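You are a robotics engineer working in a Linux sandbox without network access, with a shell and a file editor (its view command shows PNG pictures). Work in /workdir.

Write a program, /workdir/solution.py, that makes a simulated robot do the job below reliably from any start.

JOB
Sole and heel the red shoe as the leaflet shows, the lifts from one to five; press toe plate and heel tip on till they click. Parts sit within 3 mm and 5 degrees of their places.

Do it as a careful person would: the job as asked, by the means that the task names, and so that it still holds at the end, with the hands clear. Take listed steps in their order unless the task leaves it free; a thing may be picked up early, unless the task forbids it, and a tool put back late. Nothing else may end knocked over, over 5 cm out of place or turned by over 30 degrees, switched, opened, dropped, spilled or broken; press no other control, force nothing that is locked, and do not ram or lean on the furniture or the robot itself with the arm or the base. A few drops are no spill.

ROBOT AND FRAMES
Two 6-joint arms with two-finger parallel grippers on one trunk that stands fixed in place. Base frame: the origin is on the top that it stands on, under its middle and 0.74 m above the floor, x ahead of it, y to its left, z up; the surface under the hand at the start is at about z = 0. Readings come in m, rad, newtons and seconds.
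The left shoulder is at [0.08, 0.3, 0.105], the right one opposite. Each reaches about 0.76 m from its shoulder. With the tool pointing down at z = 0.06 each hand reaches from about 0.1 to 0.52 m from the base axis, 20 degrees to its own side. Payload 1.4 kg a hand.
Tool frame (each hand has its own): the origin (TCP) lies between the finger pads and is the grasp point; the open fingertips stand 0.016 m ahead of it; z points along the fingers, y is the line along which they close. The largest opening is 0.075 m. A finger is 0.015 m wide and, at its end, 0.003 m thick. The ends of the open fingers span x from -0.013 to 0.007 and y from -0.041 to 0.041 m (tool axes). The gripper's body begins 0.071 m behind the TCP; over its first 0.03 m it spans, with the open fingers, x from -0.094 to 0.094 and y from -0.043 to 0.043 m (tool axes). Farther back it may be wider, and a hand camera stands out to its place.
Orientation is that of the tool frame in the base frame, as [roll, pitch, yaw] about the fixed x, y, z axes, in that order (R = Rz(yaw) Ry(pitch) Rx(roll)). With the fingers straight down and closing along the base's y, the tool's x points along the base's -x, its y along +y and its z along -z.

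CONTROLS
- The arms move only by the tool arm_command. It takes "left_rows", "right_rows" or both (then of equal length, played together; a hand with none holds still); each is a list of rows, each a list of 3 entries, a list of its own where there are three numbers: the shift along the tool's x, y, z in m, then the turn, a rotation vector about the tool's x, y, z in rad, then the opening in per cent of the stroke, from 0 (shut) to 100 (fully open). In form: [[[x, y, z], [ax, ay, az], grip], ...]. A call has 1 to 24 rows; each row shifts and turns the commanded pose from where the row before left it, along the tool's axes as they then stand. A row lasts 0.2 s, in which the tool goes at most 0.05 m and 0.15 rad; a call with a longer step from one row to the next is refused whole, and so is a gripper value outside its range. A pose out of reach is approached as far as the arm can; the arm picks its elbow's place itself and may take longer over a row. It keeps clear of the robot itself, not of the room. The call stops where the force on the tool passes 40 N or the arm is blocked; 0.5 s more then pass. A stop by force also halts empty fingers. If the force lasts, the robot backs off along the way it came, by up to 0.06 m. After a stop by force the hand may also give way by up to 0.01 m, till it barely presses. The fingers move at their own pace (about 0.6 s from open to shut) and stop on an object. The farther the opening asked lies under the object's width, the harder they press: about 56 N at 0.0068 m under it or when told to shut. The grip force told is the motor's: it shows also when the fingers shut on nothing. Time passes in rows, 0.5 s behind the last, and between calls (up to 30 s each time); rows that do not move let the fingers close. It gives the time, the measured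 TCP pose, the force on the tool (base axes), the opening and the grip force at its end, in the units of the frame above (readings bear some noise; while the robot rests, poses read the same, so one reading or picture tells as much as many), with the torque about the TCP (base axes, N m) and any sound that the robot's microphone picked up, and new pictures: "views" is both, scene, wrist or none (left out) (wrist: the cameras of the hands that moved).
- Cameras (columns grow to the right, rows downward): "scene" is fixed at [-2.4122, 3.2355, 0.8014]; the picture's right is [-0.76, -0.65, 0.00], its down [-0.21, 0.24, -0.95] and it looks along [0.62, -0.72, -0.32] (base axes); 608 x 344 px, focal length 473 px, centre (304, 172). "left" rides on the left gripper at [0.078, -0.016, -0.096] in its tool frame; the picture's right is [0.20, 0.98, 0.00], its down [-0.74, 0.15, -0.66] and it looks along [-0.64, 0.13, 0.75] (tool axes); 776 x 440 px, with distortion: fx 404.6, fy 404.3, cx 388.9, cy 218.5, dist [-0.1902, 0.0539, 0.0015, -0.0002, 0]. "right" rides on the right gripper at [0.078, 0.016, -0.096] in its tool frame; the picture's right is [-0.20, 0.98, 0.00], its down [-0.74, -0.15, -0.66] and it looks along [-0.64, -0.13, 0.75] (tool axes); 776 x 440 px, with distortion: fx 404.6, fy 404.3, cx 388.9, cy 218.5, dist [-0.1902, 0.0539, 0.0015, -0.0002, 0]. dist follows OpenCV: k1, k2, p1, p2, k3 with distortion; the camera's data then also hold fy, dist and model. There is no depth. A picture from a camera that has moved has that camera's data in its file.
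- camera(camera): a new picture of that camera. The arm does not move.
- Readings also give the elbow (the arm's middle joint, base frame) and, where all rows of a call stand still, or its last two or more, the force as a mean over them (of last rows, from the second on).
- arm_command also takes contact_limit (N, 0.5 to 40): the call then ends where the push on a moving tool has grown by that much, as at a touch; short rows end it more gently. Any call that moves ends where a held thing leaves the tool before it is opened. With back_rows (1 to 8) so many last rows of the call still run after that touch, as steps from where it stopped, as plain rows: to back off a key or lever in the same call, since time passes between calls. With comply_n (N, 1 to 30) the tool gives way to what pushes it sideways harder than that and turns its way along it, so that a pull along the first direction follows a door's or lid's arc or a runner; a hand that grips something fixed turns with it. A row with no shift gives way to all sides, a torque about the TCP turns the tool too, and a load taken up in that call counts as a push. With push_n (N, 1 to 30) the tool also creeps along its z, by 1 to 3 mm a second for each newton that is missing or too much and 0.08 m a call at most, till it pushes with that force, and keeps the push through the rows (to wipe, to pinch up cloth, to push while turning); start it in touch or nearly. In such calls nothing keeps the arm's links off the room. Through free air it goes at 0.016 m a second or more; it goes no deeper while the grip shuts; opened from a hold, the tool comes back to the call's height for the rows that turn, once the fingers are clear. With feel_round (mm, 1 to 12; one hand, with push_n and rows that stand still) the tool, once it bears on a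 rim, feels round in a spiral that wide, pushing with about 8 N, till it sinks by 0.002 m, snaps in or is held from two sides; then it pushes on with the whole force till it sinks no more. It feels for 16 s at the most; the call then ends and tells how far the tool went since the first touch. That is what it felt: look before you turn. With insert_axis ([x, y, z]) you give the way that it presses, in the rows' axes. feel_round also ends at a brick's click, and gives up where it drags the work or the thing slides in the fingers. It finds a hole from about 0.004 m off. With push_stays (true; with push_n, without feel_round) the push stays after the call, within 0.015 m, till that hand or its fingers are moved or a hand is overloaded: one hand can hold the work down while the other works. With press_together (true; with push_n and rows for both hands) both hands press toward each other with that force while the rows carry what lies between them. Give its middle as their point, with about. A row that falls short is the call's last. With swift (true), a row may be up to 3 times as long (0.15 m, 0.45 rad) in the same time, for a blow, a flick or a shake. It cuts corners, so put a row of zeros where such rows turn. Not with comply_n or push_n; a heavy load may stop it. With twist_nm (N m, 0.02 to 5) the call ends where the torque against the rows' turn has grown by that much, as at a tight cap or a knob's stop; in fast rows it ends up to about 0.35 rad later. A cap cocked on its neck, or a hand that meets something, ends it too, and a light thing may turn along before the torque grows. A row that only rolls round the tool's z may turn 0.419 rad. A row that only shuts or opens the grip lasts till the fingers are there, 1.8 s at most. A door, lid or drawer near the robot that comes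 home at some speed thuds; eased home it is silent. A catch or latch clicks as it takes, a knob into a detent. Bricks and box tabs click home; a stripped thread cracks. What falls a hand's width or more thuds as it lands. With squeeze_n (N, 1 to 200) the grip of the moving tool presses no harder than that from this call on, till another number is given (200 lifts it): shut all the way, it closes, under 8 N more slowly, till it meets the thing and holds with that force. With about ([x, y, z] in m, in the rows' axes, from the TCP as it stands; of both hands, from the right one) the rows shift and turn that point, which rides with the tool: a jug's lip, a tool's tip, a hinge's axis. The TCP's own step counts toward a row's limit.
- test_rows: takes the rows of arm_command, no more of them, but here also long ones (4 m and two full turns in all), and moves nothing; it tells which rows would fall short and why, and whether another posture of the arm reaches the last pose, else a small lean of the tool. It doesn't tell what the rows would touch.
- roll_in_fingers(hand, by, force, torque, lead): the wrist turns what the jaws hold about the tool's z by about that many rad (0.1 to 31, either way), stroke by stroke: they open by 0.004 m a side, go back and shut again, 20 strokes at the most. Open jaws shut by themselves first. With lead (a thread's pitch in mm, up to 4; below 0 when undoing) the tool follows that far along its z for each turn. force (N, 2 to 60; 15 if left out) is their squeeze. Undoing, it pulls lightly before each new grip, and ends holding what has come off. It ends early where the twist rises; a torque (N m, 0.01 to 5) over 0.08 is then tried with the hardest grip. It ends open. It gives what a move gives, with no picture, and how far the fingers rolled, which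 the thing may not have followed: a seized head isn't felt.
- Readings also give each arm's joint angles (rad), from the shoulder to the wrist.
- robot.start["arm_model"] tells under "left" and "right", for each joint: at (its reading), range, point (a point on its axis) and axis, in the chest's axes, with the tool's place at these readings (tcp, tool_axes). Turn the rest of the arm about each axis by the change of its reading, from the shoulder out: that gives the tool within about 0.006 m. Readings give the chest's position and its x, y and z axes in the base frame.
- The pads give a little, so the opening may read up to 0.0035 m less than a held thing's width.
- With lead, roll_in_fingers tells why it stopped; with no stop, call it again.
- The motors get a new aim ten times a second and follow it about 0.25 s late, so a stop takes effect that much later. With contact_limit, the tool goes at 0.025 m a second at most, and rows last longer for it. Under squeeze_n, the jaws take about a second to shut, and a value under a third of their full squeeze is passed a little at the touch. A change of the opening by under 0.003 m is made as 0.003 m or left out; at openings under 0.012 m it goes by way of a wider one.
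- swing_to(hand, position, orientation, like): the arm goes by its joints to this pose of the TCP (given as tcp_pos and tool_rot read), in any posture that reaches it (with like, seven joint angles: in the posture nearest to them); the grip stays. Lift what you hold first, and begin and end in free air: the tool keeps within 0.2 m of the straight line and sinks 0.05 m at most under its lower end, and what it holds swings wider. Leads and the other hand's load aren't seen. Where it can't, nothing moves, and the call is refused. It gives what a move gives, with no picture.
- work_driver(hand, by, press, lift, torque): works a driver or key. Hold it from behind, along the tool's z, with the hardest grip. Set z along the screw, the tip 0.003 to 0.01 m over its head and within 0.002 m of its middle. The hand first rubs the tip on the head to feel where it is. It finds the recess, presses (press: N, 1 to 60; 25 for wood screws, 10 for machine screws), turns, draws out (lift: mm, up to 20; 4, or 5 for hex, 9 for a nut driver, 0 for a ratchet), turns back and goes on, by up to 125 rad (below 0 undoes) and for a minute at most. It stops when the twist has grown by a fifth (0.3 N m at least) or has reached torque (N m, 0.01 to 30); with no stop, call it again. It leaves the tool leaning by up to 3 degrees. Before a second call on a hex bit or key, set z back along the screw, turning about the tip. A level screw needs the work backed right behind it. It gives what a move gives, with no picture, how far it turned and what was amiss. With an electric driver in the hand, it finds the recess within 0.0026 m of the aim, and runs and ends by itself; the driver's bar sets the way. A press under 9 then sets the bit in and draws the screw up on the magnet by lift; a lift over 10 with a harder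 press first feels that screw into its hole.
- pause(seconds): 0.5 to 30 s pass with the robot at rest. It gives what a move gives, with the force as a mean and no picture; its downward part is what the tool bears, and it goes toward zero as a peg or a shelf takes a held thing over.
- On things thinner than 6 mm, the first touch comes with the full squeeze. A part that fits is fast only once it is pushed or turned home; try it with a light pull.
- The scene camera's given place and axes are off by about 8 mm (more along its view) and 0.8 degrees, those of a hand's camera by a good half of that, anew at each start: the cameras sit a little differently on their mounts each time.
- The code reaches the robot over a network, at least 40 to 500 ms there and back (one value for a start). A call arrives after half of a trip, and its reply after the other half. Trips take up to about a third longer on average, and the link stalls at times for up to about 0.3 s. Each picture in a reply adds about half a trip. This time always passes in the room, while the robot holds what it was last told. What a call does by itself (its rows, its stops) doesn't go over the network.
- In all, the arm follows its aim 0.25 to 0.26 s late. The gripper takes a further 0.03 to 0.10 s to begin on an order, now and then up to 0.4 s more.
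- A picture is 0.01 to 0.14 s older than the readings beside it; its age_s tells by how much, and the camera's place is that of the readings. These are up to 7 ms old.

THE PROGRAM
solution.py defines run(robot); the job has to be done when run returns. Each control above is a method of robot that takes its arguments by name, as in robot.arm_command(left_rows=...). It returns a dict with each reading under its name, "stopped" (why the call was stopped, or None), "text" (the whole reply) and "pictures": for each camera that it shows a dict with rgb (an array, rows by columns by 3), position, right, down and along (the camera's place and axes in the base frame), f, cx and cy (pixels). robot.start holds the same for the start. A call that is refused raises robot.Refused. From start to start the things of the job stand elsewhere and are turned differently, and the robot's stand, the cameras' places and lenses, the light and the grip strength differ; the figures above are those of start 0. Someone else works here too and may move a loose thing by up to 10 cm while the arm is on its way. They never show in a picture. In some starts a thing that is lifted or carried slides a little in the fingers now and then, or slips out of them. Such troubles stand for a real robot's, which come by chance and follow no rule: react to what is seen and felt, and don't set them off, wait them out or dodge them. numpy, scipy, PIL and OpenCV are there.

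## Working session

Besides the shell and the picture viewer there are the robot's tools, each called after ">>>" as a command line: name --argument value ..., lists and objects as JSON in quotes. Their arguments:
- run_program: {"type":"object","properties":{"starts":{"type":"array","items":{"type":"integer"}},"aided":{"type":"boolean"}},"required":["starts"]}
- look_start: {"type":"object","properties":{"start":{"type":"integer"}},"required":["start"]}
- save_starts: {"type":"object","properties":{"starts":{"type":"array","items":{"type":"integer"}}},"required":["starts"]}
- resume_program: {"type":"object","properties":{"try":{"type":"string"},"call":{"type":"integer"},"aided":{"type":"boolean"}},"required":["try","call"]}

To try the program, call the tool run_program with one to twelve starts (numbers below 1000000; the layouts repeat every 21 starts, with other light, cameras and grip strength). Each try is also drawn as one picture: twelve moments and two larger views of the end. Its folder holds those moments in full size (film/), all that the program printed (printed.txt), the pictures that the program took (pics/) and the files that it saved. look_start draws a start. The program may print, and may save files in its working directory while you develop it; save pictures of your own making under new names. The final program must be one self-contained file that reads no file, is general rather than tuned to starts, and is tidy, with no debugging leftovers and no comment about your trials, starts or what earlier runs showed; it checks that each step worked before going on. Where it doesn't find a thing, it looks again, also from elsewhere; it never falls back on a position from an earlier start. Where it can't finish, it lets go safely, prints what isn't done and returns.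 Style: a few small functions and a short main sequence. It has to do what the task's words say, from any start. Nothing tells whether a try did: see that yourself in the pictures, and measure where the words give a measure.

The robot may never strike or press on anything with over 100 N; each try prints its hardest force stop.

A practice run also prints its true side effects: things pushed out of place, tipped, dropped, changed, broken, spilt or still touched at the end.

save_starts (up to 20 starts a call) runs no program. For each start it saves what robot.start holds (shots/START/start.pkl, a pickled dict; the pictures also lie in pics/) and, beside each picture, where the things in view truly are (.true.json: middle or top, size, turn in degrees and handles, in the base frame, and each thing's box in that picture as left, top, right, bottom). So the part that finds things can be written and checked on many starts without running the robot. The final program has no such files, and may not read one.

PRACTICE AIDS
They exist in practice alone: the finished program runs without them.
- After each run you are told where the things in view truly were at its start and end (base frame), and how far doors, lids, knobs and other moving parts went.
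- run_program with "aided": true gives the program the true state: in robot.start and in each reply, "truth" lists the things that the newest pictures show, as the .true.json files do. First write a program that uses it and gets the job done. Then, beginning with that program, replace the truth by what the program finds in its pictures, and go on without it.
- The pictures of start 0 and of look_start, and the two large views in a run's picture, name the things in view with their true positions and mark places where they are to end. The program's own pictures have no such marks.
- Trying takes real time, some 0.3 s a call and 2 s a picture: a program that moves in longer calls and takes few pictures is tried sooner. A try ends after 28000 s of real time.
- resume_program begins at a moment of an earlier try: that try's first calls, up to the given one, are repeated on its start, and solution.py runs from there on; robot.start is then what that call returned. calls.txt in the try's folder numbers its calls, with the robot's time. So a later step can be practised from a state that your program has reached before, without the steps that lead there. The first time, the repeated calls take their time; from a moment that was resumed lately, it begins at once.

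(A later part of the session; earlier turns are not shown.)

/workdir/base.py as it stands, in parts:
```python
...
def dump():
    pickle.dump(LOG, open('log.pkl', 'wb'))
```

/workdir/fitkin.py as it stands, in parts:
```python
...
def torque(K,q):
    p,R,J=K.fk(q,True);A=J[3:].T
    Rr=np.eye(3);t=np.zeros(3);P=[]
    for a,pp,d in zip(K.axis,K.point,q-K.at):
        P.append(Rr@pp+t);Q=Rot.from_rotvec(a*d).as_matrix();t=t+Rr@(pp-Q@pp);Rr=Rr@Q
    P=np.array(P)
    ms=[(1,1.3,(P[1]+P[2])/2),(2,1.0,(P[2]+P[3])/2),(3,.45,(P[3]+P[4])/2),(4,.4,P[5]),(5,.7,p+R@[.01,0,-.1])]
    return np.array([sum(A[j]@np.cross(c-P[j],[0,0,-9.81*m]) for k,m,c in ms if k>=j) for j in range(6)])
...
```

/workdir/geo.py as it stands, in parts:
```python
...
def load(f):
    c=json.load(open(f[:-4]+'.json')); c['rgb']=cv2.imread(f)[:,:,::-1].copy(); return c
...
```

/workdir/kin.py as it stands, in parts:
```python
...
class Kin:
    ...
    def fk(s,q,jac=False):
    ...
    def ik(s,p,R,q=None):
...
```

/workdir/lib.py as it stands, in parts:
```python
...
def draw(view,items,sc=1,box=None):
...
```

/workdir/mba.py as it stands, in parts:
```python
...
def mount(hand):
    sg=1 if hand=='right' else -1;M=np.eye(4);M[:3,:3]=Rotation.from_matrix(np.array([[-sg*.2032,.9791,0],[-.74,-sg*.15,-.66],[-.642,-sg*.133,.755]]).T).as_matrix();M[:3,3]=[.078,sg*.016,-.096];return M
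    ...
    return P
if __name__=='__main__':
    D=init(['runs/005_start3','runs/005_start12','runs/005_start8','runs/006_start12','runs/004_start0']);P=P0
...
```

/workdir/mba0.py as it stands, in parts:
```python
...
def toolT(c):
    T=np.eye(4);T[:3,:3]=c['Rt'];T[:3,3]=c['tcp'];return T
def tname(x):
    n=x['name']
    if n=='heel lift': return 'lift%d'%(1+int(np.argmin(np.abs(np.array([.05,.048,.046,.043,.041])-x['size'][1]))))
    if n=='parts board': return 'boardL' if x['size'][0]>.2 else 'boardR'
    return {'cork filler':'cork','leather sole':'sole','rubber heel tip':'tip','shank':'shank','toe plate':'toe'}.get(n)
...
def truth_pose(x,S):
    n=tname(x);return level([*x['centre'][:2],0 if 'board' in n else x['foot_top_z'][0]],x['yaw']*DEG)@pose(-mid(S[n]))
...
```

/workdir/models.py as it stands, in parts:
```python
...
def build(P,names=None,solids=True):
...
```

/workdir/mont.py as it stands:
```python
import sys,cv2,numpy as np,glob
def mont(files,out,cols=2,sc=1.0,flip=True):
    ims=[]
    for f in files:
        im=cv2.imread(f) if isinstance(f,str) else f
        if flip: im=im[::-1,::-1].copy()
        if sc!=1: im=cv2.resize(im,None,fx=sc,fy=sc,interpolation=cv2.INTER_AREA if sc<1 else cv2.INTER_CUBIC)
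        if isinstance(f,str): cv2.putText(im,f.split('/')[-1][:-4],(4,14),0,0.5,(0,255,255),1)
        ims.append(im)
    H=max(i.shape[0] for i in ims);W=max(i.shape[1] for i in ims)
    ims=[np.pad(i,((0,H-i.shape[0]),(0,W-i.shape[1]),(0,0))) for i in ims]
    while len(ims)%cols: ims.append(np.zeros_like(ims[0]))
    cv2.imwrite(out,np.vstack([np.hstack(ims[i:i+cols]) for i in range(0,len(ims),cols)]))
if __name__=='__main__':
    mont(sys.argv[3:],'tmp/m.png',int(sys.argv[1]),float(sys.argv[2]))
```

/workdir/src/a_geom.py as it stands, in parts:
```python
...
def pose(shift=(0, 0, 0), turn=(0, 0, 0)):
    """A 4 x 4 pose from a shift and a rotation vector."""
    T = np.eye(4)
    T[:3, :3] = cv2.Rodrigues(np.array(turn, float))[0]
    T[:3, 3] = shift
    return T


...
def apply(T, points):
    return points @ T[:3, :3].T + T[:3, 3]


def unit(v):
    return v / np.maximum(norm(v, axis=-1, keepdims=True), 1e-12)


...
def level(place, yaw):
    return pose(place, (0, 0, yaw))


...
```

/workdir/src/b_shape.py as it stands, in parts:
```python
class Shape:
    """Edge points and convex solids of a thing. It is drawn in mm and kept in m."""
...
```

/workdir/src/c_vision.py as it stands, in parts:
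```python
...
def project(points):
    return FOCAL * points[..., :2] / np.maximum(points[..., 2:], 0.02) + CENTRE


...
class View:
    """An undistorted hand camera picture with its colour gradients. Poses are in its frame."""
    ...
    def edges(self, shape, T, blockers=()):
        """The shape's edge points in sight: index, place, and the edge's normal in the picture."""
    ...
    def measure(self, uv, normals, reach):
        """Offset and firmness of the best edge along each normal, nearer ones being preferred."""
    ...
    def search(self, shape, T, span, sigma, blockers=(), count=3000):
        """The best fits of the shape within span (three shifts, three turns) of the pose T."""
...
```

View /workdir/tmp/b.png

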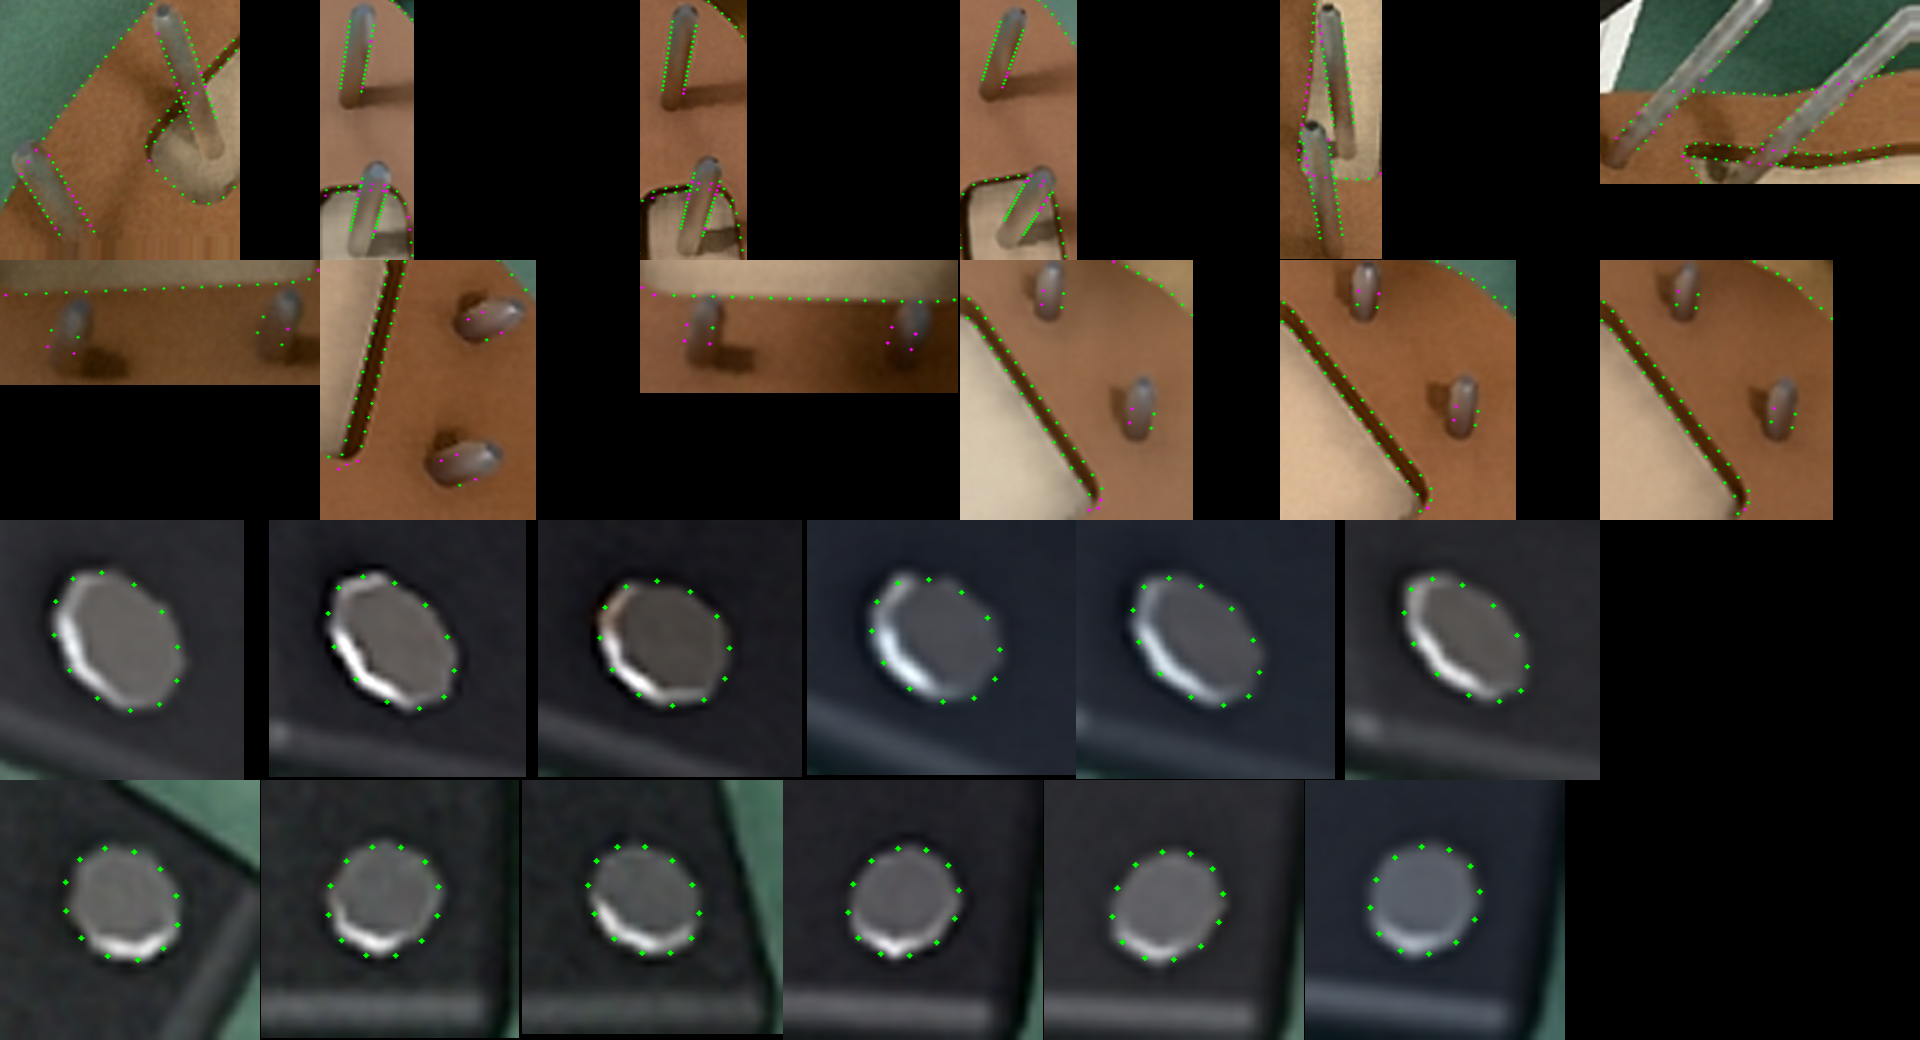

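```bash
cd /workdir; python3 - <<'E'
from mba import *
from mont import mont
L=pickle.load(open('runs/006_start12/log.pkl','rb'))
ims=[]
for t,r in L:
    if t=='F':
        print(r['left_grip_width'],r['right_grip_width'])
        v=View(r['pictures']['left']);im=(255*(v.rgb/255)**.5).astype(np.uint8)[180:540,120:760,::-1];ims.append(im)
mont([ims[0],ims[1],ims[2],ims[4]],'tmp/m.png',2,1.5)
E
```

```text
0.0749 0.0749
0.053 0.053
0.03 0.03
0.011 0.011
0.0 0.0
0.0744 0.0749
```

View /workdir/tmp/m.png

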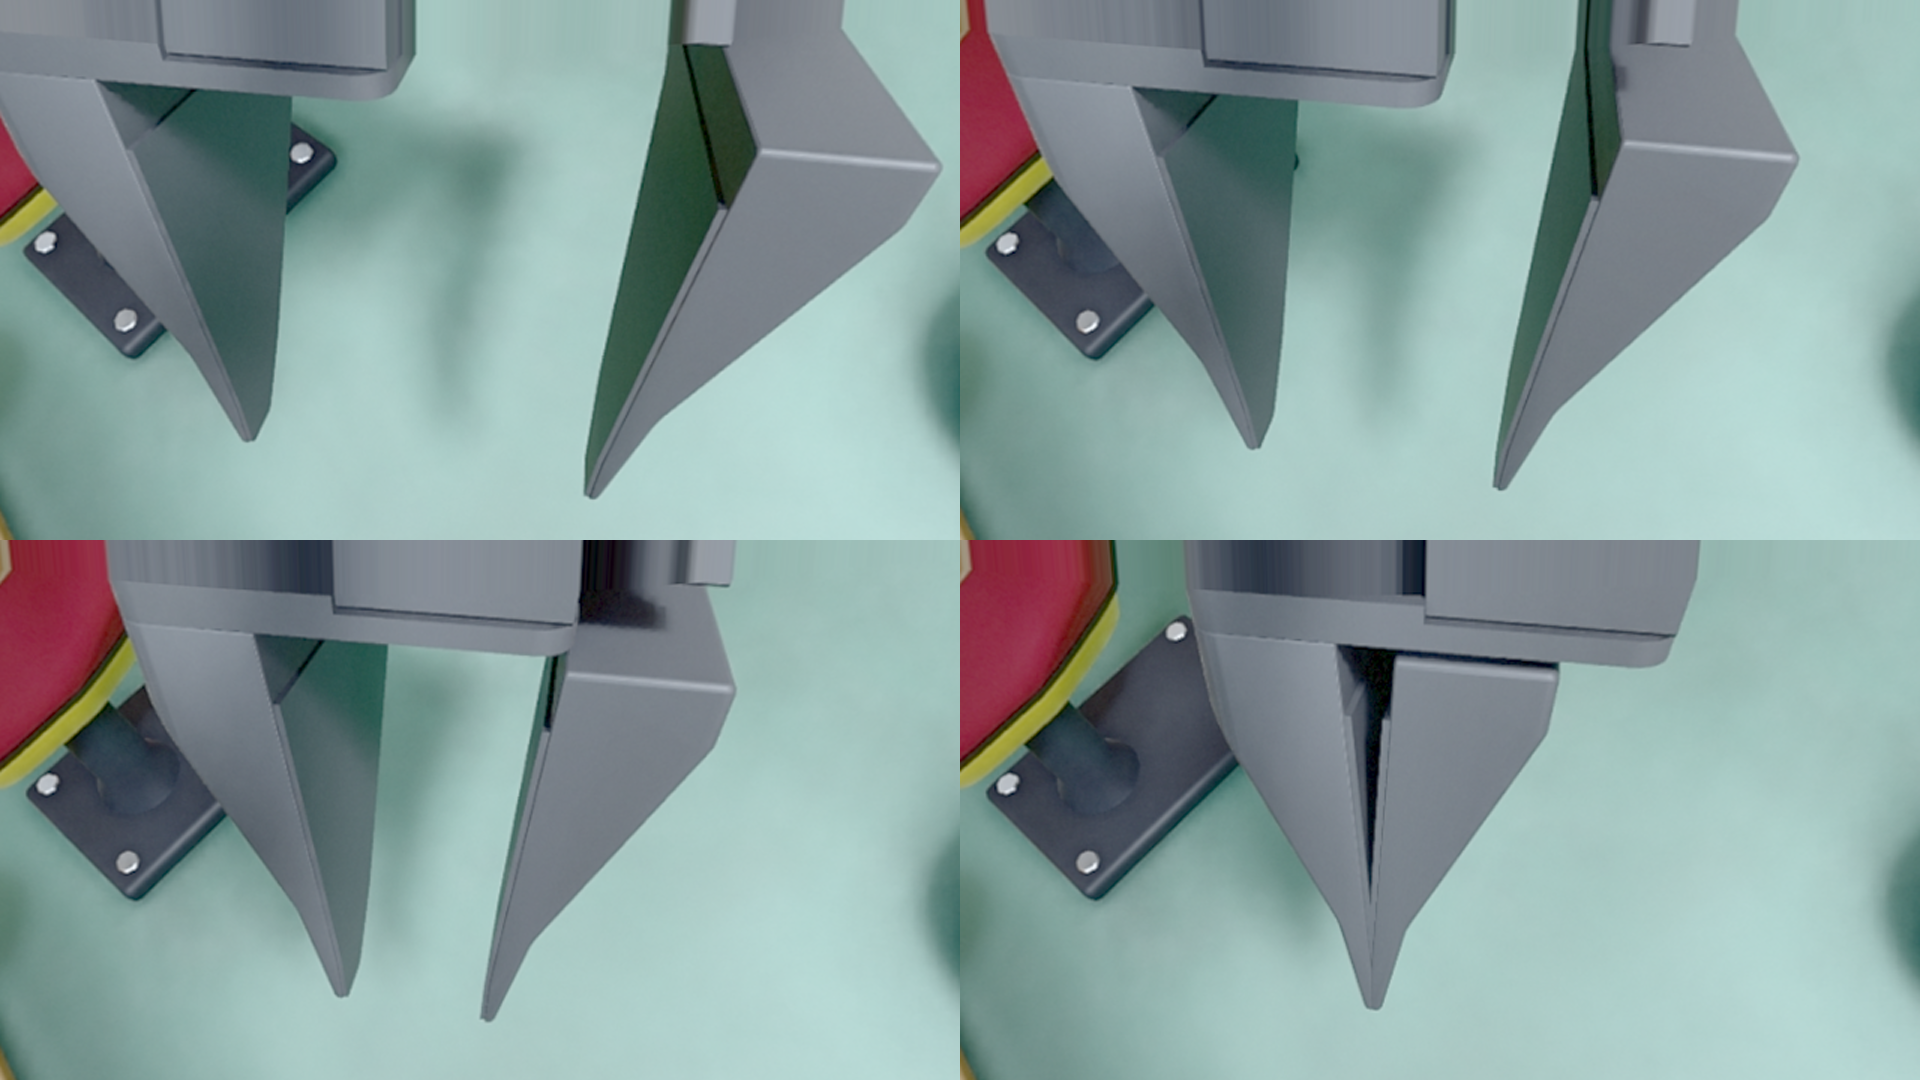

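```bash
cd /workdir; cat > fing.py <<'E'
from mba import *
from mont import mont
V0=np.array([(7,2.7,16),(7,7.2,-11),(7,25,-52),(7,0,16),(-2.7,0,16),(-12,.8,0),(-40,2.6,-37)],float)
def fshape(V,width):
    s=Shape()
    for sg in (1,-1):
        W=(V+[0,width*500,0])*[1,sg,1]
        for a,b,n,t in [(0,1,24,1),(1,2,30,.8),(3,4,7,1),(4,5,14,1),(5,6,20,1),(3,0,3,1)]:
            A,B=W[a]*MM,(W[a]+t*(W[b]-W[a]))*MM;s.points=np.r_[s.points,A+(np.arange(n)[:,None]+.5)/n*(B-A)];s.tangents=np.r_[s.tangents,[unit(B-A)]*n]
    n=len(s.points);s.walls=np.zeros((n,3));s.radii=np.zeros(n);s.owners=np.zeros(n,int);return s
def vis(s,T,width):
    eye=inv(T)[:3,3];n=len(s.points)//2;sg=np.repeat([1,-1],n);inner=np.tile(np.r_[np.zeros(54),np.ones(41),np.zeros(3)],2)>0
    return ~inner|((width>.025)&(sg*eye[1]<width/2-.006))
if __name__=='__main__':
    L=pickle.load(open('runs/006_start12/log.pkl','rb'));G=[]
    for h in ('left','right'): G.append([h,[(View(r['pictures'][h]),r[h+'_grip_width']) for t,r in L if t=='F']])
    for i in range(20):
        st=pickle.load(open(f'shots/{i}/start.pkl','rb'))
        for h in ('left','right'): G.append([h,[(View(st['pictures'][h]),st[h+'_grip_width'])]])
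    V=V0.copy();Ts=[]
    for h,vs in G:
        v,w=vs[0];f=v.search(fshape(V,w),inv(mount(h)),[.012]*3+[0]*3,[.006]*3+[.004]*3)[0];Ts.append(f.pose);v.maps={}
    for reach in (10,8,6,5,4,3,3,2,2,2,2):
        N=V.size+6*len(G);H=np.zeros((N,N));g=np.zeros(N);sup=[]
        for j,(h,vs) in enumerate(G):
            T=Ts[j]
            for v,w in vs:
                s=fshape(V,w);dV=[(fshape(V+1e-3*e.reshape(V.shape),w).points-s.points)/1e-3 for e in np.eye(V.size)]
                k,p,nn=v.edges(s,T);m=vis(s,T,w)[k];k,p,nn=k[m],p[m],nn[m];X=apply(T,p);off,firm=v.measure(project(X),nn,reach);wt=firm/(1+(off/(.3*reach))**2)*(1 if j<2 else .3)
                po=FOCAL/X[:,2:]*np.c_[nn,-(nn*X[:,:2]).sum(1)/X[:,2]]@T[:3,:3];sup.append((firm*np.exp(-(off/1.2)**2)).mean())
                J=np.c_[np.array([(d[k]*po).sum(1) for d in dV]).T,po,np.cross(p,po)];c=[*range(V.size),*range(V.size+6*j,V.size+6*j+6)]
                H[np.ix_(c,c)]+=J.T*wt@J;g[c]+=J.T@(wt*off)
            f=lambda x:log(inv(mount(h))@inv(T@exp(x)))/np.r_[[.003]*3,[.005]*3]
            r0=f(np.zeros(6));J=np.array([(f(e*1e-6)-r0)/1e-6 for e in np.eye(6)]).T;c=list(range(V.size+6*j,V.size+6*j+6));H[np.ix_(c,c)]+=J.T@J;g[c]-=J.T@r0
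        sv=np.full(V.shape,5.);sv[5,2]=sv[6,2]=sv[2,2]=.01;sv=sv.ravel()
        H[range(V.size),range(V.size)]+=1/sv**2;g[:V.size]+=(V0-V).ravel()/sv**2
        for a,b,ax in [(0,3,0),(0,3,2),(3,4,1)]:
            e=np.zeros(N);e[3*a+ax]=20;e[3*b+ax]=-20;H+=np.outer(e,e);g-=e*20*(V[a,ax]-V[b,ax])
        x=np.linalg.solve(H,g);V+=x[:V.size].reshape(V.shape);Ts=[T@exp(x[V.size+6*j:][:6]) for j,T in enumerate(Ts)]
        print(reach,np.mean(sup[:12]).round(2),np.mean(sup[12:]).round(2))
    print(V);E=np.array([np.r_[(inv(T)[:3,3]-mount(h)[:3,3])*1e3,log(inv(mount(h))@inv(T))[3:]/DEG] for T,(h,_) in zip(Ts,G)]);print(E[:2],E.mean(0),E.std(0),np.array(sup[12:]).round(2))
    ims=[draw(G[j][1][i][0],[(fshape(V,G[j][1][i][1]),Ts[j])],1.5,(160,180,800,540)) for j,i in [(0,0),(0,2),(1,1),(5,0)]];mont(ims,'tmp/m.png',2)
    pickle.dump(V,open('tmp/V.pkl','wb'))
E
python3 fing.py
```

```text
10 0.52 0.56
8 0.63 0.83
6 0.68 0.93
5 0.71 0.94
4 0.73 0.94
3 0.76 0.94
3 0.78 0.94
2 0.79 0.94
2 0.8 0.94
2 0.8 0.94
2 0.8 0.94
[[  6.614   2.79   14.187]
 [  6.684   7.603 -12.836]
 [  6.839  23.875 -52.   ]
 [  6.587   0.016  14.165]
 [ -4.16    0.012  14.097]
 [-17.204   0.097   0.   ]
 [-51.069   2.478 -37.   ]]
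[[ 4.88  -1.261 -1.072 -0.122 -0.036  0.295]
 [-2.528  0.426  2.248  0.071  0.012  0.256]] [ 0.163  0.544 -0.155  0.009  0.028  0.05 ] [4.168 2.549 4.604 0.173 0.112 0.253] [0.94 0.88 0.95 0.87 0.95 0.91 0.96 0.96 0.97 0.94 0.88 0.97 0.94 0.96 0.85 0.96 0.97 0.98 0.88 0.94 0.94 0.98 0.93 0.98 0.96 0.96 0.95 0.97 0.93 0.91 0.91 0.95 0.93 0.97 0.96 0.93 0.93 0.91 0.94
 0.97]
```

View /workdir/tmp/m.png

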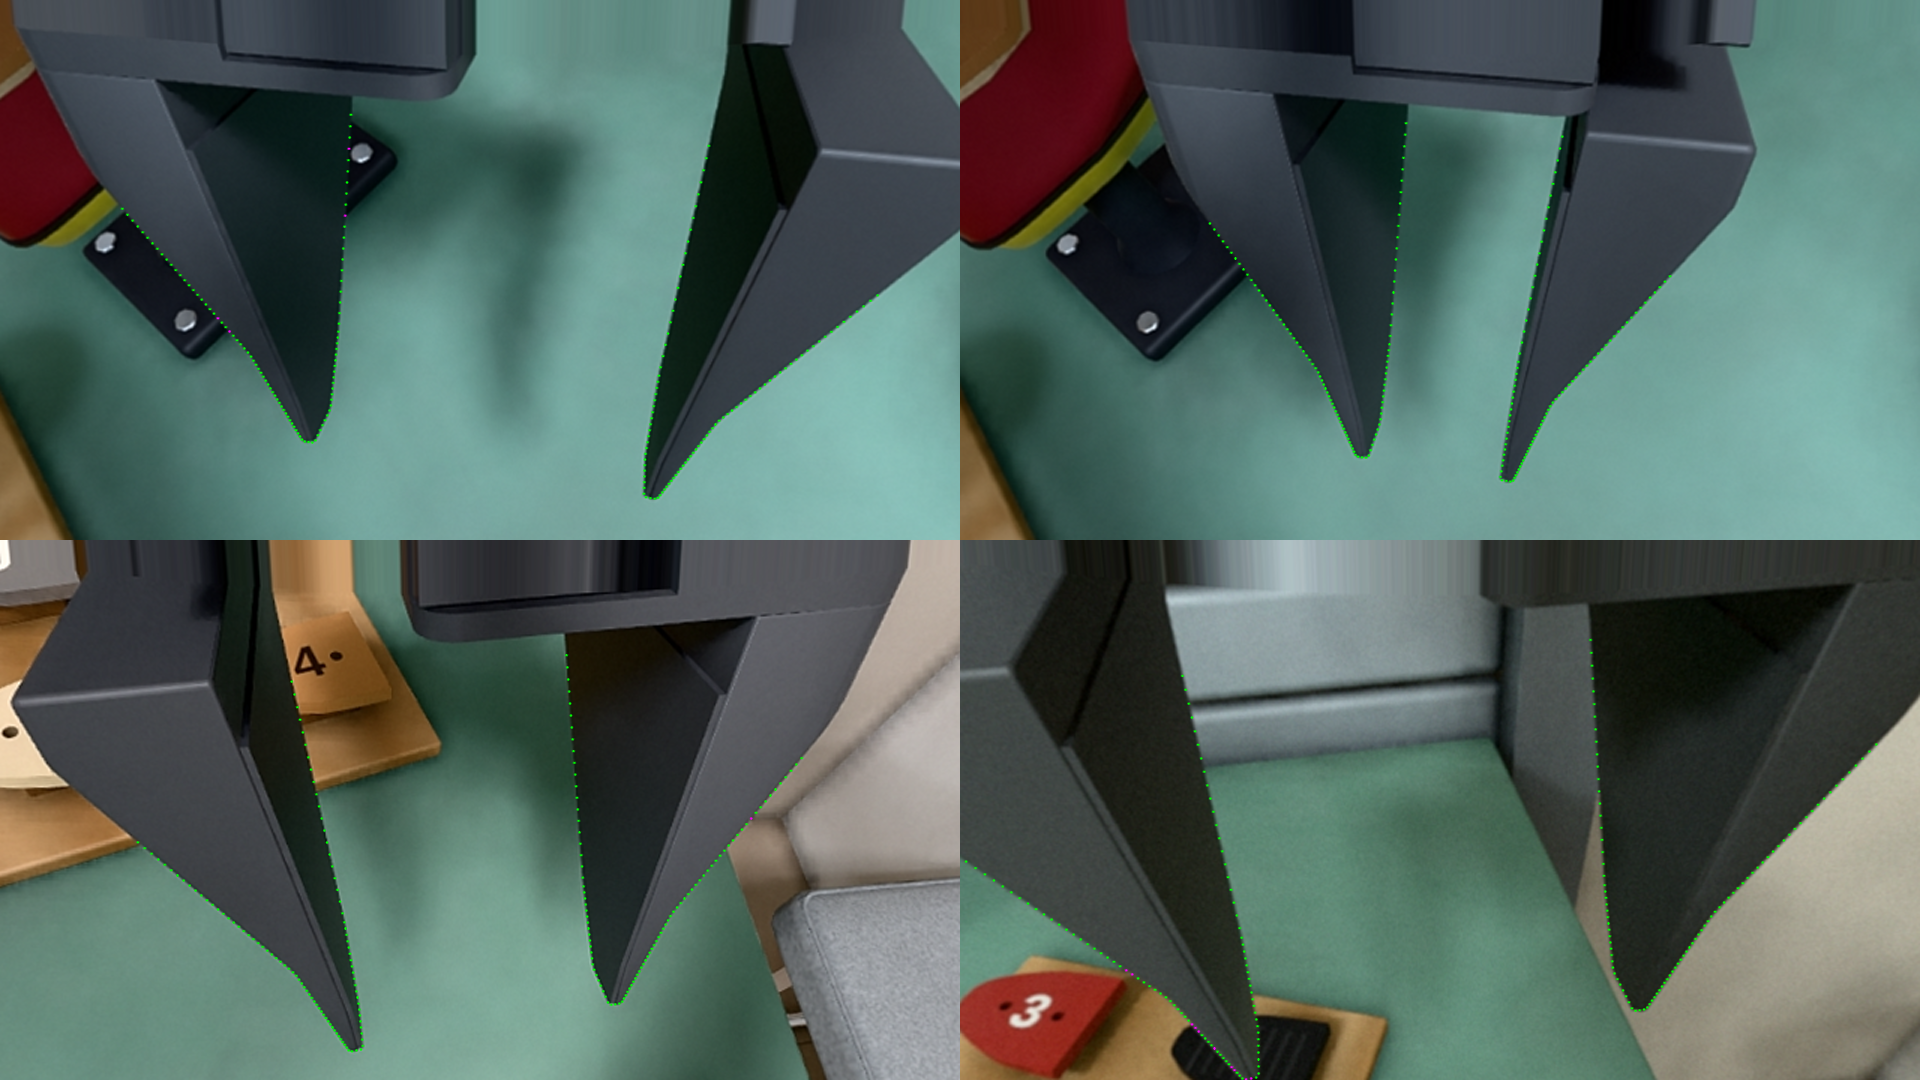

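```bash
cd /workdir; cat > kfit.py <<'E'
from fing import *
from kin import Kin
from fitkin import torque
D,P=pickle.load(open('tmp/mba.pkl','rb'));V=pickle.load(open('tmp/V.pkl','rb'))+[.4,0,1.8]
def T4(p,R): T=np.eye(4);T[:3,:3]=R;T[:3,3]=p;return T
sets=[]
for r,d in D.items():
    allF,_=pickle.load(open(r+'/cams.pkl','rb'))
    for h in ('left','right'):
        K=Kin(d['st']['arm_model'][h],np.array([0,0,.105]));F=[c for c in d['F'] if c['hand']==h]
        if len(F)<7: continue
        prev=None;dirs={}
        for t,rr in pickle.load(open(r+'/log.pkl','rb')):
            q=np.array(rr[h+'_joint angles'])[[0,1,3,4,5,6]]
            if prev is None: dd=np.zeros(6)
            else: dd=np.clip(dd+(q-prev)/.01,-1,1)
            prev=q;dirs[tuple(q)]=dd
        for c in F: c['dir']=dirs[tuple(c['q'])];c['tau']=torque(K,c['q'])
        v=View(d['st']['pictures'][h]);f=v.search(fshape(V,.075),inv(mount(h)),[.012]*3+[0]*3,[.006]*3+[.006]*3)[0]
        sets.append((r,h,K,F,inv(f.pose)))
comp0=np.radians([0,.04,.03,.7,.8,.3]);back0=np.radians([-.08,-.045,-.01,-.02,-.08,-.05])
def pred(K,c,x):
    p0,R0=K.fk(c['q']);p,R=K.fk(c['q']+x[:6]+(comp0+x[18:24])*c['tau']+(back0+x[24:30])*c['dir'])
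    return exp(x[12:18])@T4(p,R)@inv(T4(p0,R0))@toolT(c)
if __name__=='__main__':
  for base,fix in [(1e-6,0),(.02,0),(.02,1)]:
    print('base',base,'mount from fingers',fix)
    for r,h,K,F,Mf in sets:
        def raw(x): return np.array([log(inv(c['C'])@pred(K,c,x)@Mf@exp(x[6:12])) for c in F])
        def res(x): return np.r_[(raw(x)/np.r_[[.0004]*3,[.0015]*3]).ravel(),x[:6]/.05,x[6:12]/(np.r_[[.0005]*3,[.003]*3] if fix else .02),x[12:18]/base,x[18:24]/(.3*comp0+1e-4),x[24:30]/.001]
        s=least_squares(res,np.zeros(30),x_scale=.01,loss='soft_l1');x=s.x
        print(r[5:],h,len(F),'rms',(raw(x).std(0)*np.r_[[1e3]*3,[57.3]*3]).round(2),'off',(x[:6]/DEG).round(2),'M',(x[6:9]*1e3).round(1),(x[9:12]/DEG).round(2),'B',(x[12:15]*1e3).round(1),(x[15:18]/DEG).round(2))
        if fix: print('      comp',((comp0+x[18:24])/DEG).round(3),'back',((back0+x[24:])/DEG).round(3))
E
python3 kfit.py
```

```text
base 1e-06 mount from fingers 0
005_start3 left 26 rms [6.23 3.12 2.61 0.17 0.12 0.19] off [-0.78  2.89  1.55 -0.11  0.61 -1.77] M [  0.7  12.3 -10.7] [ 0.14 -0.06  0.21] B [ 0. -0. -0.] [ 0.  0. -0.]
005_start3 right 11 rms [0.64 0.58 1.21 0.17 0.13 0.26] off [ 0.39 -0.07  0.48 -0.73  0.66 -4.1 ] M [ 0.   3.8 -1.9] [ 0.4   0.38 -0.25] B [-0.  0.  0.] [-0. -0. -0.]
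005_start12 left 25 rms [6.44 3.84 2.56 0.1  0.12 0.15] off [-0.56  2.06 -0.62  2.41  1.57  1.65] M [ 2.2  6.2 -0.8] [ 0.19  0.24 -0.2 ] B [ 0.  0. -0.] [-0.  0. -0.]
005_start8 left 25 rms [3.36 2.51 1.38 0.14 0.14 0.17] off [-1.13  0.46  2.07 -0.82 -1.8  -2.26] M [ 1.8  9.3 -6.8] [ 0.23 -0.39  0.34] B [ 0.  0. -0.] [-0.  0. -0.]
004_start0 left 11 rms [1.56 1.24 0.65 0.1  0.17 0.26] off [ 0.27  0.87  0.17 -0.11  0.26 -2.62] M [-1.4  4.5 -3.6] [ 0.21 -0.32  0.21] B [ 0. -0.  0.] [ 0. -0. -0.]
004_start0 right 8 rms [1.45 1.11 0.94 0.13 0.17 0.33] off [-0.5   1.62 -2.67  2.6   1.31 -2.18] M [ 1.1 -3.8  1.3] [0.5  0.58 0.14] B [0. 0. 0.] [-0. -0.  0.]
base 0.02 mount from fingers 0
005_start3 left 26 rms [0.33 0.26 0.27 0.08 0.06 0.09] off [-0.26  0.08  0.54  3.9   0.37 -1.11] M [ 0.1  2.5 -1. ] [ 0.19 -0.06  0.09] B [19.2 -1.6 -5.9] [ 0.18 -0.76 -0.2 ]
005_start3 right 11 rms [0.23 0.26 0.21 0.08 0.1  0.1 ] off [-0.17  0.15  1.3  -0.93 -0.02 -4.54] M [-1.1  4.4 -3.4] [ 0.19  0.29 -0.32] B [ 2.2  3.  -1.9] [-0.09 -0.83  0.02]
005_start12 left 25 rms [0.22 0.28 0.27 0.08 0.05 0.09] off [ 0.77  0.1  -0.4   4.52  1.64  3.22] M [-1.1 -0.9  2.2] [ 0.22  0.34 -0.3 ] B [17.6  4.6 -1.9] [-0.17 -0.56 -0.34]
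005_start8 left 25 rms [0.35 0.35 0.38 0.1  0.1  0.08] off [-0.26  0.08 -0.02  2.36 -1.8  -1.45] M [ 0.5 -0.6  2.6] [ 0.32 -0.24  0.15] B [12.   3.2 -0.4] [-0.18 -0.88 -0.13]
004_start0 left 11 rms [0.35 0.48 0.23 0.12 0.14 0.11] off [-0.12  0.97 -0.66  1.49 -0.12 -2.83] M [ 0.6  2.1 -2.9] [ 0.18 -0.18  0.32] B [ 6.9 -3.  -5.5] [ 0.05 -0.86 -0.1 ]
004_start0 right 8 rms [0.33 0.36 0.23 0.06 0.13 0.14] off [-0.45  0.89 -0.84  3.23  0.26 -1.93] M [-1.  -1.   0.4] [-0.1   0.38 -0.02] B [11.3  2.7 -7.4] [-0.04 -1.41  0.1 ]
base 0.02 mount from fingers 1
005_start3 left 26 rms [0.34 0.26 0.27 0.08 0.06 0.09] off [-0.25  0.15  0.16  4.23  0.38 -1.19] M [-0.1  1.4  0.2] [ 0.19 -0.01  0.03] B [19.2 -1.7 -5.5] [ 0.16 -0.76 -0.21]
      comp [0.    0.043 0.029 0.569 0.668 0.268] back [-0.074 -0.02  -0.015 -0.009 -0.035 -0.064]
005_start3 right 11 rms [0.29 0.28 0.21 0.07 0.1  0.09] off [-0.16  0.27  0.17  0.14  0.01 -4.97] M [-0.   1.   0.4] [ 0.17 -0.    0.01] B [ 2.3  3.2 -1. ] [-0.04 -0.82  0.03]
      comp [0.    0.032 0.031 0.745 0.779 0.296] back [-0.04  -0.028  0.016 -0.    -0.061 -0.036]
005_start12 left 25 rms [0.23 0.29 0.28 0.08 0.05 0.09] off [0.76 0.01 0.09 4.11 1.63 3.68] M [-0.1  0.4  0.7] [0.19 0.04 0.04] B [17.7  4.6 -2.2] [-0.16 -0.55 -0.34]
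      comp [-0.     0.043  0.029  0.78   0.853  0.292] back [-0.087 -0.045 -0.008 -0.003 -0.034 -0.053]
005_start8 left 25 rms [0.35 0.35 0.38 0.1  0.1  0.07] off [-0.25  0.02  0.51  1.9  -1.81 -1.7 ] M [-0.1  0.7  0.8] [ 0.3  -0.07 -0.04] B [12.   3.2 -0.6] [-0.18 -0.87 -0.13]
      comp [-0.     0.045  0.031  0.681  0.762  0.313] back [-0.093 -0.045 -0.026 -0.015 -0.054 -0.037]
004_start0 left 11 rms [0.39 0.55 0.22 0.12 0.15 0.11] off [-0.14  1.08 -1.44  2.3  -0.07 -3.23] M [ 0.1  0.7 -1.1] [0.06 0.05 0.02] B [ 7.1 -3.7 -6.4] [ 0.01 -0.87 -0.1 ]
      comp [-0.     0.032  0.032  0.193  0.753  0.293] back [-0.076 -0.015  0.003  0.018 -0.037 -0.073]
004_start0 right 8 rms [0.36 0.35 0.25 0.06 0.12 0.15] off [-0.46  0.71 -0.37  2.85  0.11 -2.26] M [-0.2 -0.2 -0.2] [-0.06  0.09  0.14] B [11.3  2.2 -7.1] [-0.11 -1.39  0.1 ]
      comp [0.    0.032 0.031 0.739 0.857 0.288] back [-0.058 -0.013  0.01   0.032 -0.1   -0.072]
```

```bash
cd /workdir; cat > feas.py <<'E'
from mba import *
from kin import Kin
import json,glob
D,P=pickle.load(open('tmp/mba.pkl','rb'));S=build(P);st=D['runs/005_start3']['st']
K={h:Kin(st['arm_model'][h],np.array([0,0,.105])) for h in ('left','right')}
LAY=[]
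for i in range(20):
    T={}
    for f in glob.glob(f'shots/{i}/pics/*.true.json'):
        for x in json.load(open(f))['things']:
            if tname(x): T[tname(x)]=truth_pose(x,S)
    LAY.append(T)
for n in S:
    if n=='shoe': continue
    b='boardR' if n[:3] in('lif','tip') else 'boardL'
    if 'board' in n: continue
    R=np.array([log(inv(T[b])@T[n]) for T in LAY if n in T]);m=np.median(R,0)
    if __name__=='__main__': print(n,len(R),m*1e3,R.std(0)*1e3)
    for T in LAY: T.setdefault(n,T[b]@exp(m))
SHOE=level([.3414,.2072,.1187],-90*DEG)
def grasp(c,yaw,pitch):
    """c: point at the bottom face; yaw relative to part"""
    T=level(np.array(c)*MM,yaw*DEG)@pose(turn=(0,pitch*DEG,0))@np.diag([-1.,1,-1,1]);return T@pose([-.0016,0,-.016])
def margins(h,T):
    q=K[h].ik(T[:3,3],T[:3,:3])
    return np.full(6,-9.) if q is None else np.minimum(q-K[h].range[:,0],K[h].range[:,1]-q)
up=lambda z:pose([0,0,z])
if __name__=='__main__':
  print(K['left'].range)
  for n,c,off,lift in [('sole',(52,0,4.7),(0,0,0),.045),('shank',(70,0,13.2),(0,0,-3.6),.047)]:
    for yaw,pitches in [(0,(-15,-25,-35)),(180,(5,15,25,35))]:
        for p in pitches:
            G=grasp(c,yaw,p);U=SHOE@pose(np.array(off)*MM)@G
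            pk=np.array([np.minimum(margins('left',T[n]@G),margins('left',up(.05)@T[n]@G)) for T in LAY])
            print(n,yaw,p,'place',margins('left',U).round(2),margins('left',up(lift)@U).round(2),'pick min',pk.min(0).round(2),(pk.min(1)>.1).sum())
  for n,c,off,lift in [('cork',(0,0,0),(156,-4,30.5),.02),('toe',(0,0,0),(194,-8,39),.015),('lift1',(8,0,0),(0,0,5),.042)]:
    for p in (-10,-15,-20,-25,-30,-35,-40):
        G=grasp(c,90,p);U=SHOE@pose(np.array(off)*MM)@G;h='right' if n=='lift1' else 'left'
        pk=np.array([np.minimum(margins(h,T[m]@G),margins(h,up(.05)@T[m]@G)) for T in LAY for m in ([n] if h=='left' else ['lift1','lift2','lift3','lift4','lift5','tip'])])
        print(n,p,'place',margins('left',U).round(2),margins('left',up(lift)@U).round(2),'pick min',pk.min(0).round(2),(pk.min(1)>.1).sum())
E
python3 feas.py
```

```text
sole 20 [-92.233  61.862  20.      0.      0.     -0.   ] [0.435 0.406 0.    0.    0.    0.   ]
shank 8 [-121.981  -49.857   20.       0.       0.       0.   ] [0.392 0.156 0.    0.    0.    0.   ]
cork 10 [ 55.216 -49.538  20.      0.      0.      0.   ] [0.432 0.597 0.    0.    0.    0.   ]
toe 6 [115.442 -50.916  20.      0.      0.     -0.   ] [0.366 0.919 0.    0.    0.    0.   ]
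lift1 15 [33.655  0.324 20.     0.     0.     0.   ] [0.428 0.447 0.    0.    0.    0.   ]
lift2 12 [-57.95  -85.138  20.      0.      0.      0.   ] [0.608 0.558 0.    0.    0.    0.   ]
lift3 16 [-58.546  84.91   20.      0.      0.      0.   ] [0.609 0.529 0.    0.    0.    0.   ]
lift4 10 [ 34.383 -85.051  20.      0.      0.      0.   ] [0.642 0.545 0.    0.    0.    0.   ]
lift5 13 [-58.471  -0.051  20.      0.      0.      0.   ] [0.456 0.397 0.    0.    0.    0.   ]
tip 16 [33.926 85.017 20.     0.     0.     0.   ] [0.657 0.555 0.    0.    0.    0.   ]
[[-2.583  3.019]
 [-1.536  2.059]
 [ 0.035  3.054]
 [-1.536  1.536]
 [ 0.035  3.107]
 [-2.059  2.059]]
sole 0 -15 place [2.55 1.67 1.45 0.25 1.3  0.97] [2.55 1.7  1.36 0.07 1.3  0.97] pick min [ 2.05  1.47  1.06  0.05  1.27 -0.21] 10
sole 0 -25 place [2.65 1.6  1.36 0.32 1.13 0.89] [2.65 1.63 1.45 0.14 1.13 0.89] pick min [ 1.96  1.37  1.   -0.12  1.1  -0.31] 6
sole 0 -35 place [2.75 1.56 1.28 0.38 0.95 0.81] [2.75 1.58 1.47 0.2  0.95 0.81] pick min [ 1.87  1.22  0.79 -0.32  0.93 -0.42] 2
sole 180 5 place [2.73 1.61 1.34 0.2  1.45 0.2 ] [2.73 1.63 1.47 0.02 1.45 0.2 ] pick min [1.89 1.37 1.02 0.09 1.45 0.62] 18
sole 180 15 place [2.77 1.58 1.26 0.28 1.28 0.29] [2.77 1.59 1.45 0.1  1.28 0.29] pick min [ 1.81  1.24  0.85 -0.06  1.28  0.72] 13
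sole 180 25 place [2.68 1.57 1.17 0.35 1.1  0.39] [2.68 1.57 1.35 0.17 1.1  0.39] pick min [ 1.74  1.07  0.61 -0.25  1.12  0.81] 8
sole 180 35 place [2.59 1.59 1.1  0.4  0.93 0.48] [2.59 1.57 1.26 0.23 0.93 0.48] pick min [-9. -9. -9. -9. -9. -9.] 4
shank 0 -15 place [2.5  1.7  1.5  0.24 1.31 1.02] [2.5  1.74 1.28 0.04 1.31 1.02] pick min [ 1.78  1.29  0.75  0.08  1.27 -0.5 ] 4
shank 0 -25 place [2.6  1.62 1.4  0.33 1.14 0.95] [2.6  1.65 1.4  0.13 1.14 0.95] pick min [ 1.72  1.4   0.83 -0.08  1.1  -0.59] 2
shank 0 -35 place [2.69 1.57 1.3  0.4  0.96 0.88] [2.69 1.59 1.5  0.21 0.96 0.88] pick min [ 1.64  1.47  0.87 -0.25  0.95 -0.68] 1
shank 180 5 place [2.67 1.63 1.39 0.19 1.45 0.14] [ 2.67  1.66  1.42 -0.    1.45  0.14] pick min [1.66 1.4  0.82 0.22 1.45 0.74] 20
shank 180 15 place [2.77 1.59 1.28 0.28 1.28 0.23] [2.77 1.6  1.49 0.09 1.28 0.23] pick min [1.57 1.48 0.84 0.07 1.29 0.87] 15
shank 180 25 place [2.74 1.57 1.19 0.36 1.11 0.32] [2.74 1.57 1.38 0.17 1.11 0.32] pick min [ 1.5   1.4   0.87 -0.09  1.15  1.  ] 8
shank 180 35 place [2.66 1.57 1.11 0.43 0.93 0.4 ] [2.66 1.56 1.28 0.24 0.93 0.4 ] pick min [ 1.45  1.25  0.9  -0.25  1.02  1.13] 2
cork -10 place [2.31 1.63 1.09 0.08 1.42 1.36] [ 2.31  1.6   0.96 -0.02  1.42  1.36] pick min [2.17 1.11 0.58 0.44 1.43 1.45] 20
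cork -15 place [2.28 1.71 1.2  0.18 1.36 1.34] [2.28 1.69 1.08 0.08 1.36 1.34] pick min [2.12 1.01 0.52 0.48 1.38 1.41] 20
cork -20 place [2.25 1.78 1.3  0.27 1.3  1.32] [2.25 1.76 1.2  0.18 1.3  1.32] pick min [2.06 0.91 0.46 0.52 1.31 1.37] 20
cork -25 place [2.22 1.75 1.4  0.36 1.23 1.31] [2.22 1.76 1.3  0.27 1.23 1.31] pick min [1.99 0.81 0.4  0.55 1.23 1.33] 20
cork -30 place [2.19 1.68 1.5  0.45 1.16 1.3 ] [2.19 1.7  1.4  0.36 1.16 1.3 ] pick min [1.92 0.69 0.34 0.58 1.15 1.28] 20
cork -35 place [2.15 1.63 1.43 0.53 1.08 1.29] [2.15 1.64 1.5  0.45 1.08 1.29] pick min [1.83 0.56 0.28 0.59 1.06 1.23] 20
cork -40 place [2.11 1.58 1.34 0.62 1.01 1.29] [2.11 1.58 1.43 0.54 1.01 1.29] pick min [1.74 0.41 0.22 0.61 0.96 1.16] 20
toe -10 place [ 2.23  1.5   0.85 -0.04  1.41  1.28] [ 2.23  1.46  0.71 -0.13  1.41  1.28] pick min [2.47 1.08 0.56 0.42 1.44 1.45] 20
toe -15 place [2.2  1.58 0.98 0.07 1.35 1.26] [ 2.2   1.55  0.87 -0.01  1.35  1.26] pick min [2.44 0.99 0.51 0.46 1.38 1.43] 20
toe -20 place [2.17 1.66 1.1  0.17 1.28 1.24] [2.17 1.64 1.   0.09 1.28 1.24] pick min [2.4  0.89 0.45 0.49 1.32 1.41] 20
toe -25 place [2.14 1.73 1.21 0.26 1.2  1.23] [2.14 1.71 1.12 0.19 1.2  1.23] pick min [2.35 0.8  0.4  0.52 1.25 1.38] 20
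toe -30 place [2.11 1.79 1.31 0.35 1.13 1.22] [2.11 1.77 1.23 0.29 1.13 1.22] pick min [2.29 0.69 0.34 0.55 1.18 1.36] 20
toe -35 place [2.07 1.75 1.41 0.44 1.05 1.21] [2.07 1.76 1.33 0.38 1.05 1.21] pick min [2.22 0.58 0.29 0.56 1.11 1.35] 20
toe -40 place [2.04 1.7  1.5  0.53 0.97 1.2 ] [2.04 1.71 1.43 0.47 0.97 1.2 ] pick min [2.12 0.47 0.23 0.57 1.03 1.33] 20
lift1 -10 place [2.69 1.64 1.41 0.31 1.48 1.73] [2.69 1.67 1.41 0.13 1.48 1.73] pick min [-9. -9. -9. -9. -9. -9.] 113
lift1 -15 place [2.67 1.56 1.32 0.4  1.45 1.72] [2.67 1.58 1.5  0.23 1.45 1.72] pick min [-9. -9. -9. -9. -9. -9.] 118
lift1 -20 place [2.65 1.48 1.23 0.48 1.41 1.71] [2.65 1.5  1.42 0.32 1.41 1.71] pick min [-9. -9. -9. -9. -9. -9.] 119
lift1 -25 place [2.63 1.4  1.15 0.57 1.37 1.7 ] [2.63 1.42 1.33 0.41 1.37 1.7 ] pick min [1.55 0.86 0.44 0.3  1.1  0.53] 120
lift1 -30 place [2.61 1.32 1.06 0.67 1.33 1.7 ] [2.61 1.34 1.24 0.5  1.33 1.7 ] pick min [1.48 0.85 0.4  0.28 1.01 0.46] 120
lift1 -35 place [2.58 1.25 0.97 0.76 1.29 1.69] [2.58 1.26 1.15 0.59 1.29 1.69] pick min [1.42 0.78 0.35 0.24 0.93 0.36] 120
lift1 -40 place [2.55 1.17 0.88 0.85 1.24 1.69] [2.55 1.19 1.06 0.69 1.24 1.69] pick min [1.36 0.71 0.29 0.19 0.84 0.25] 120
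```

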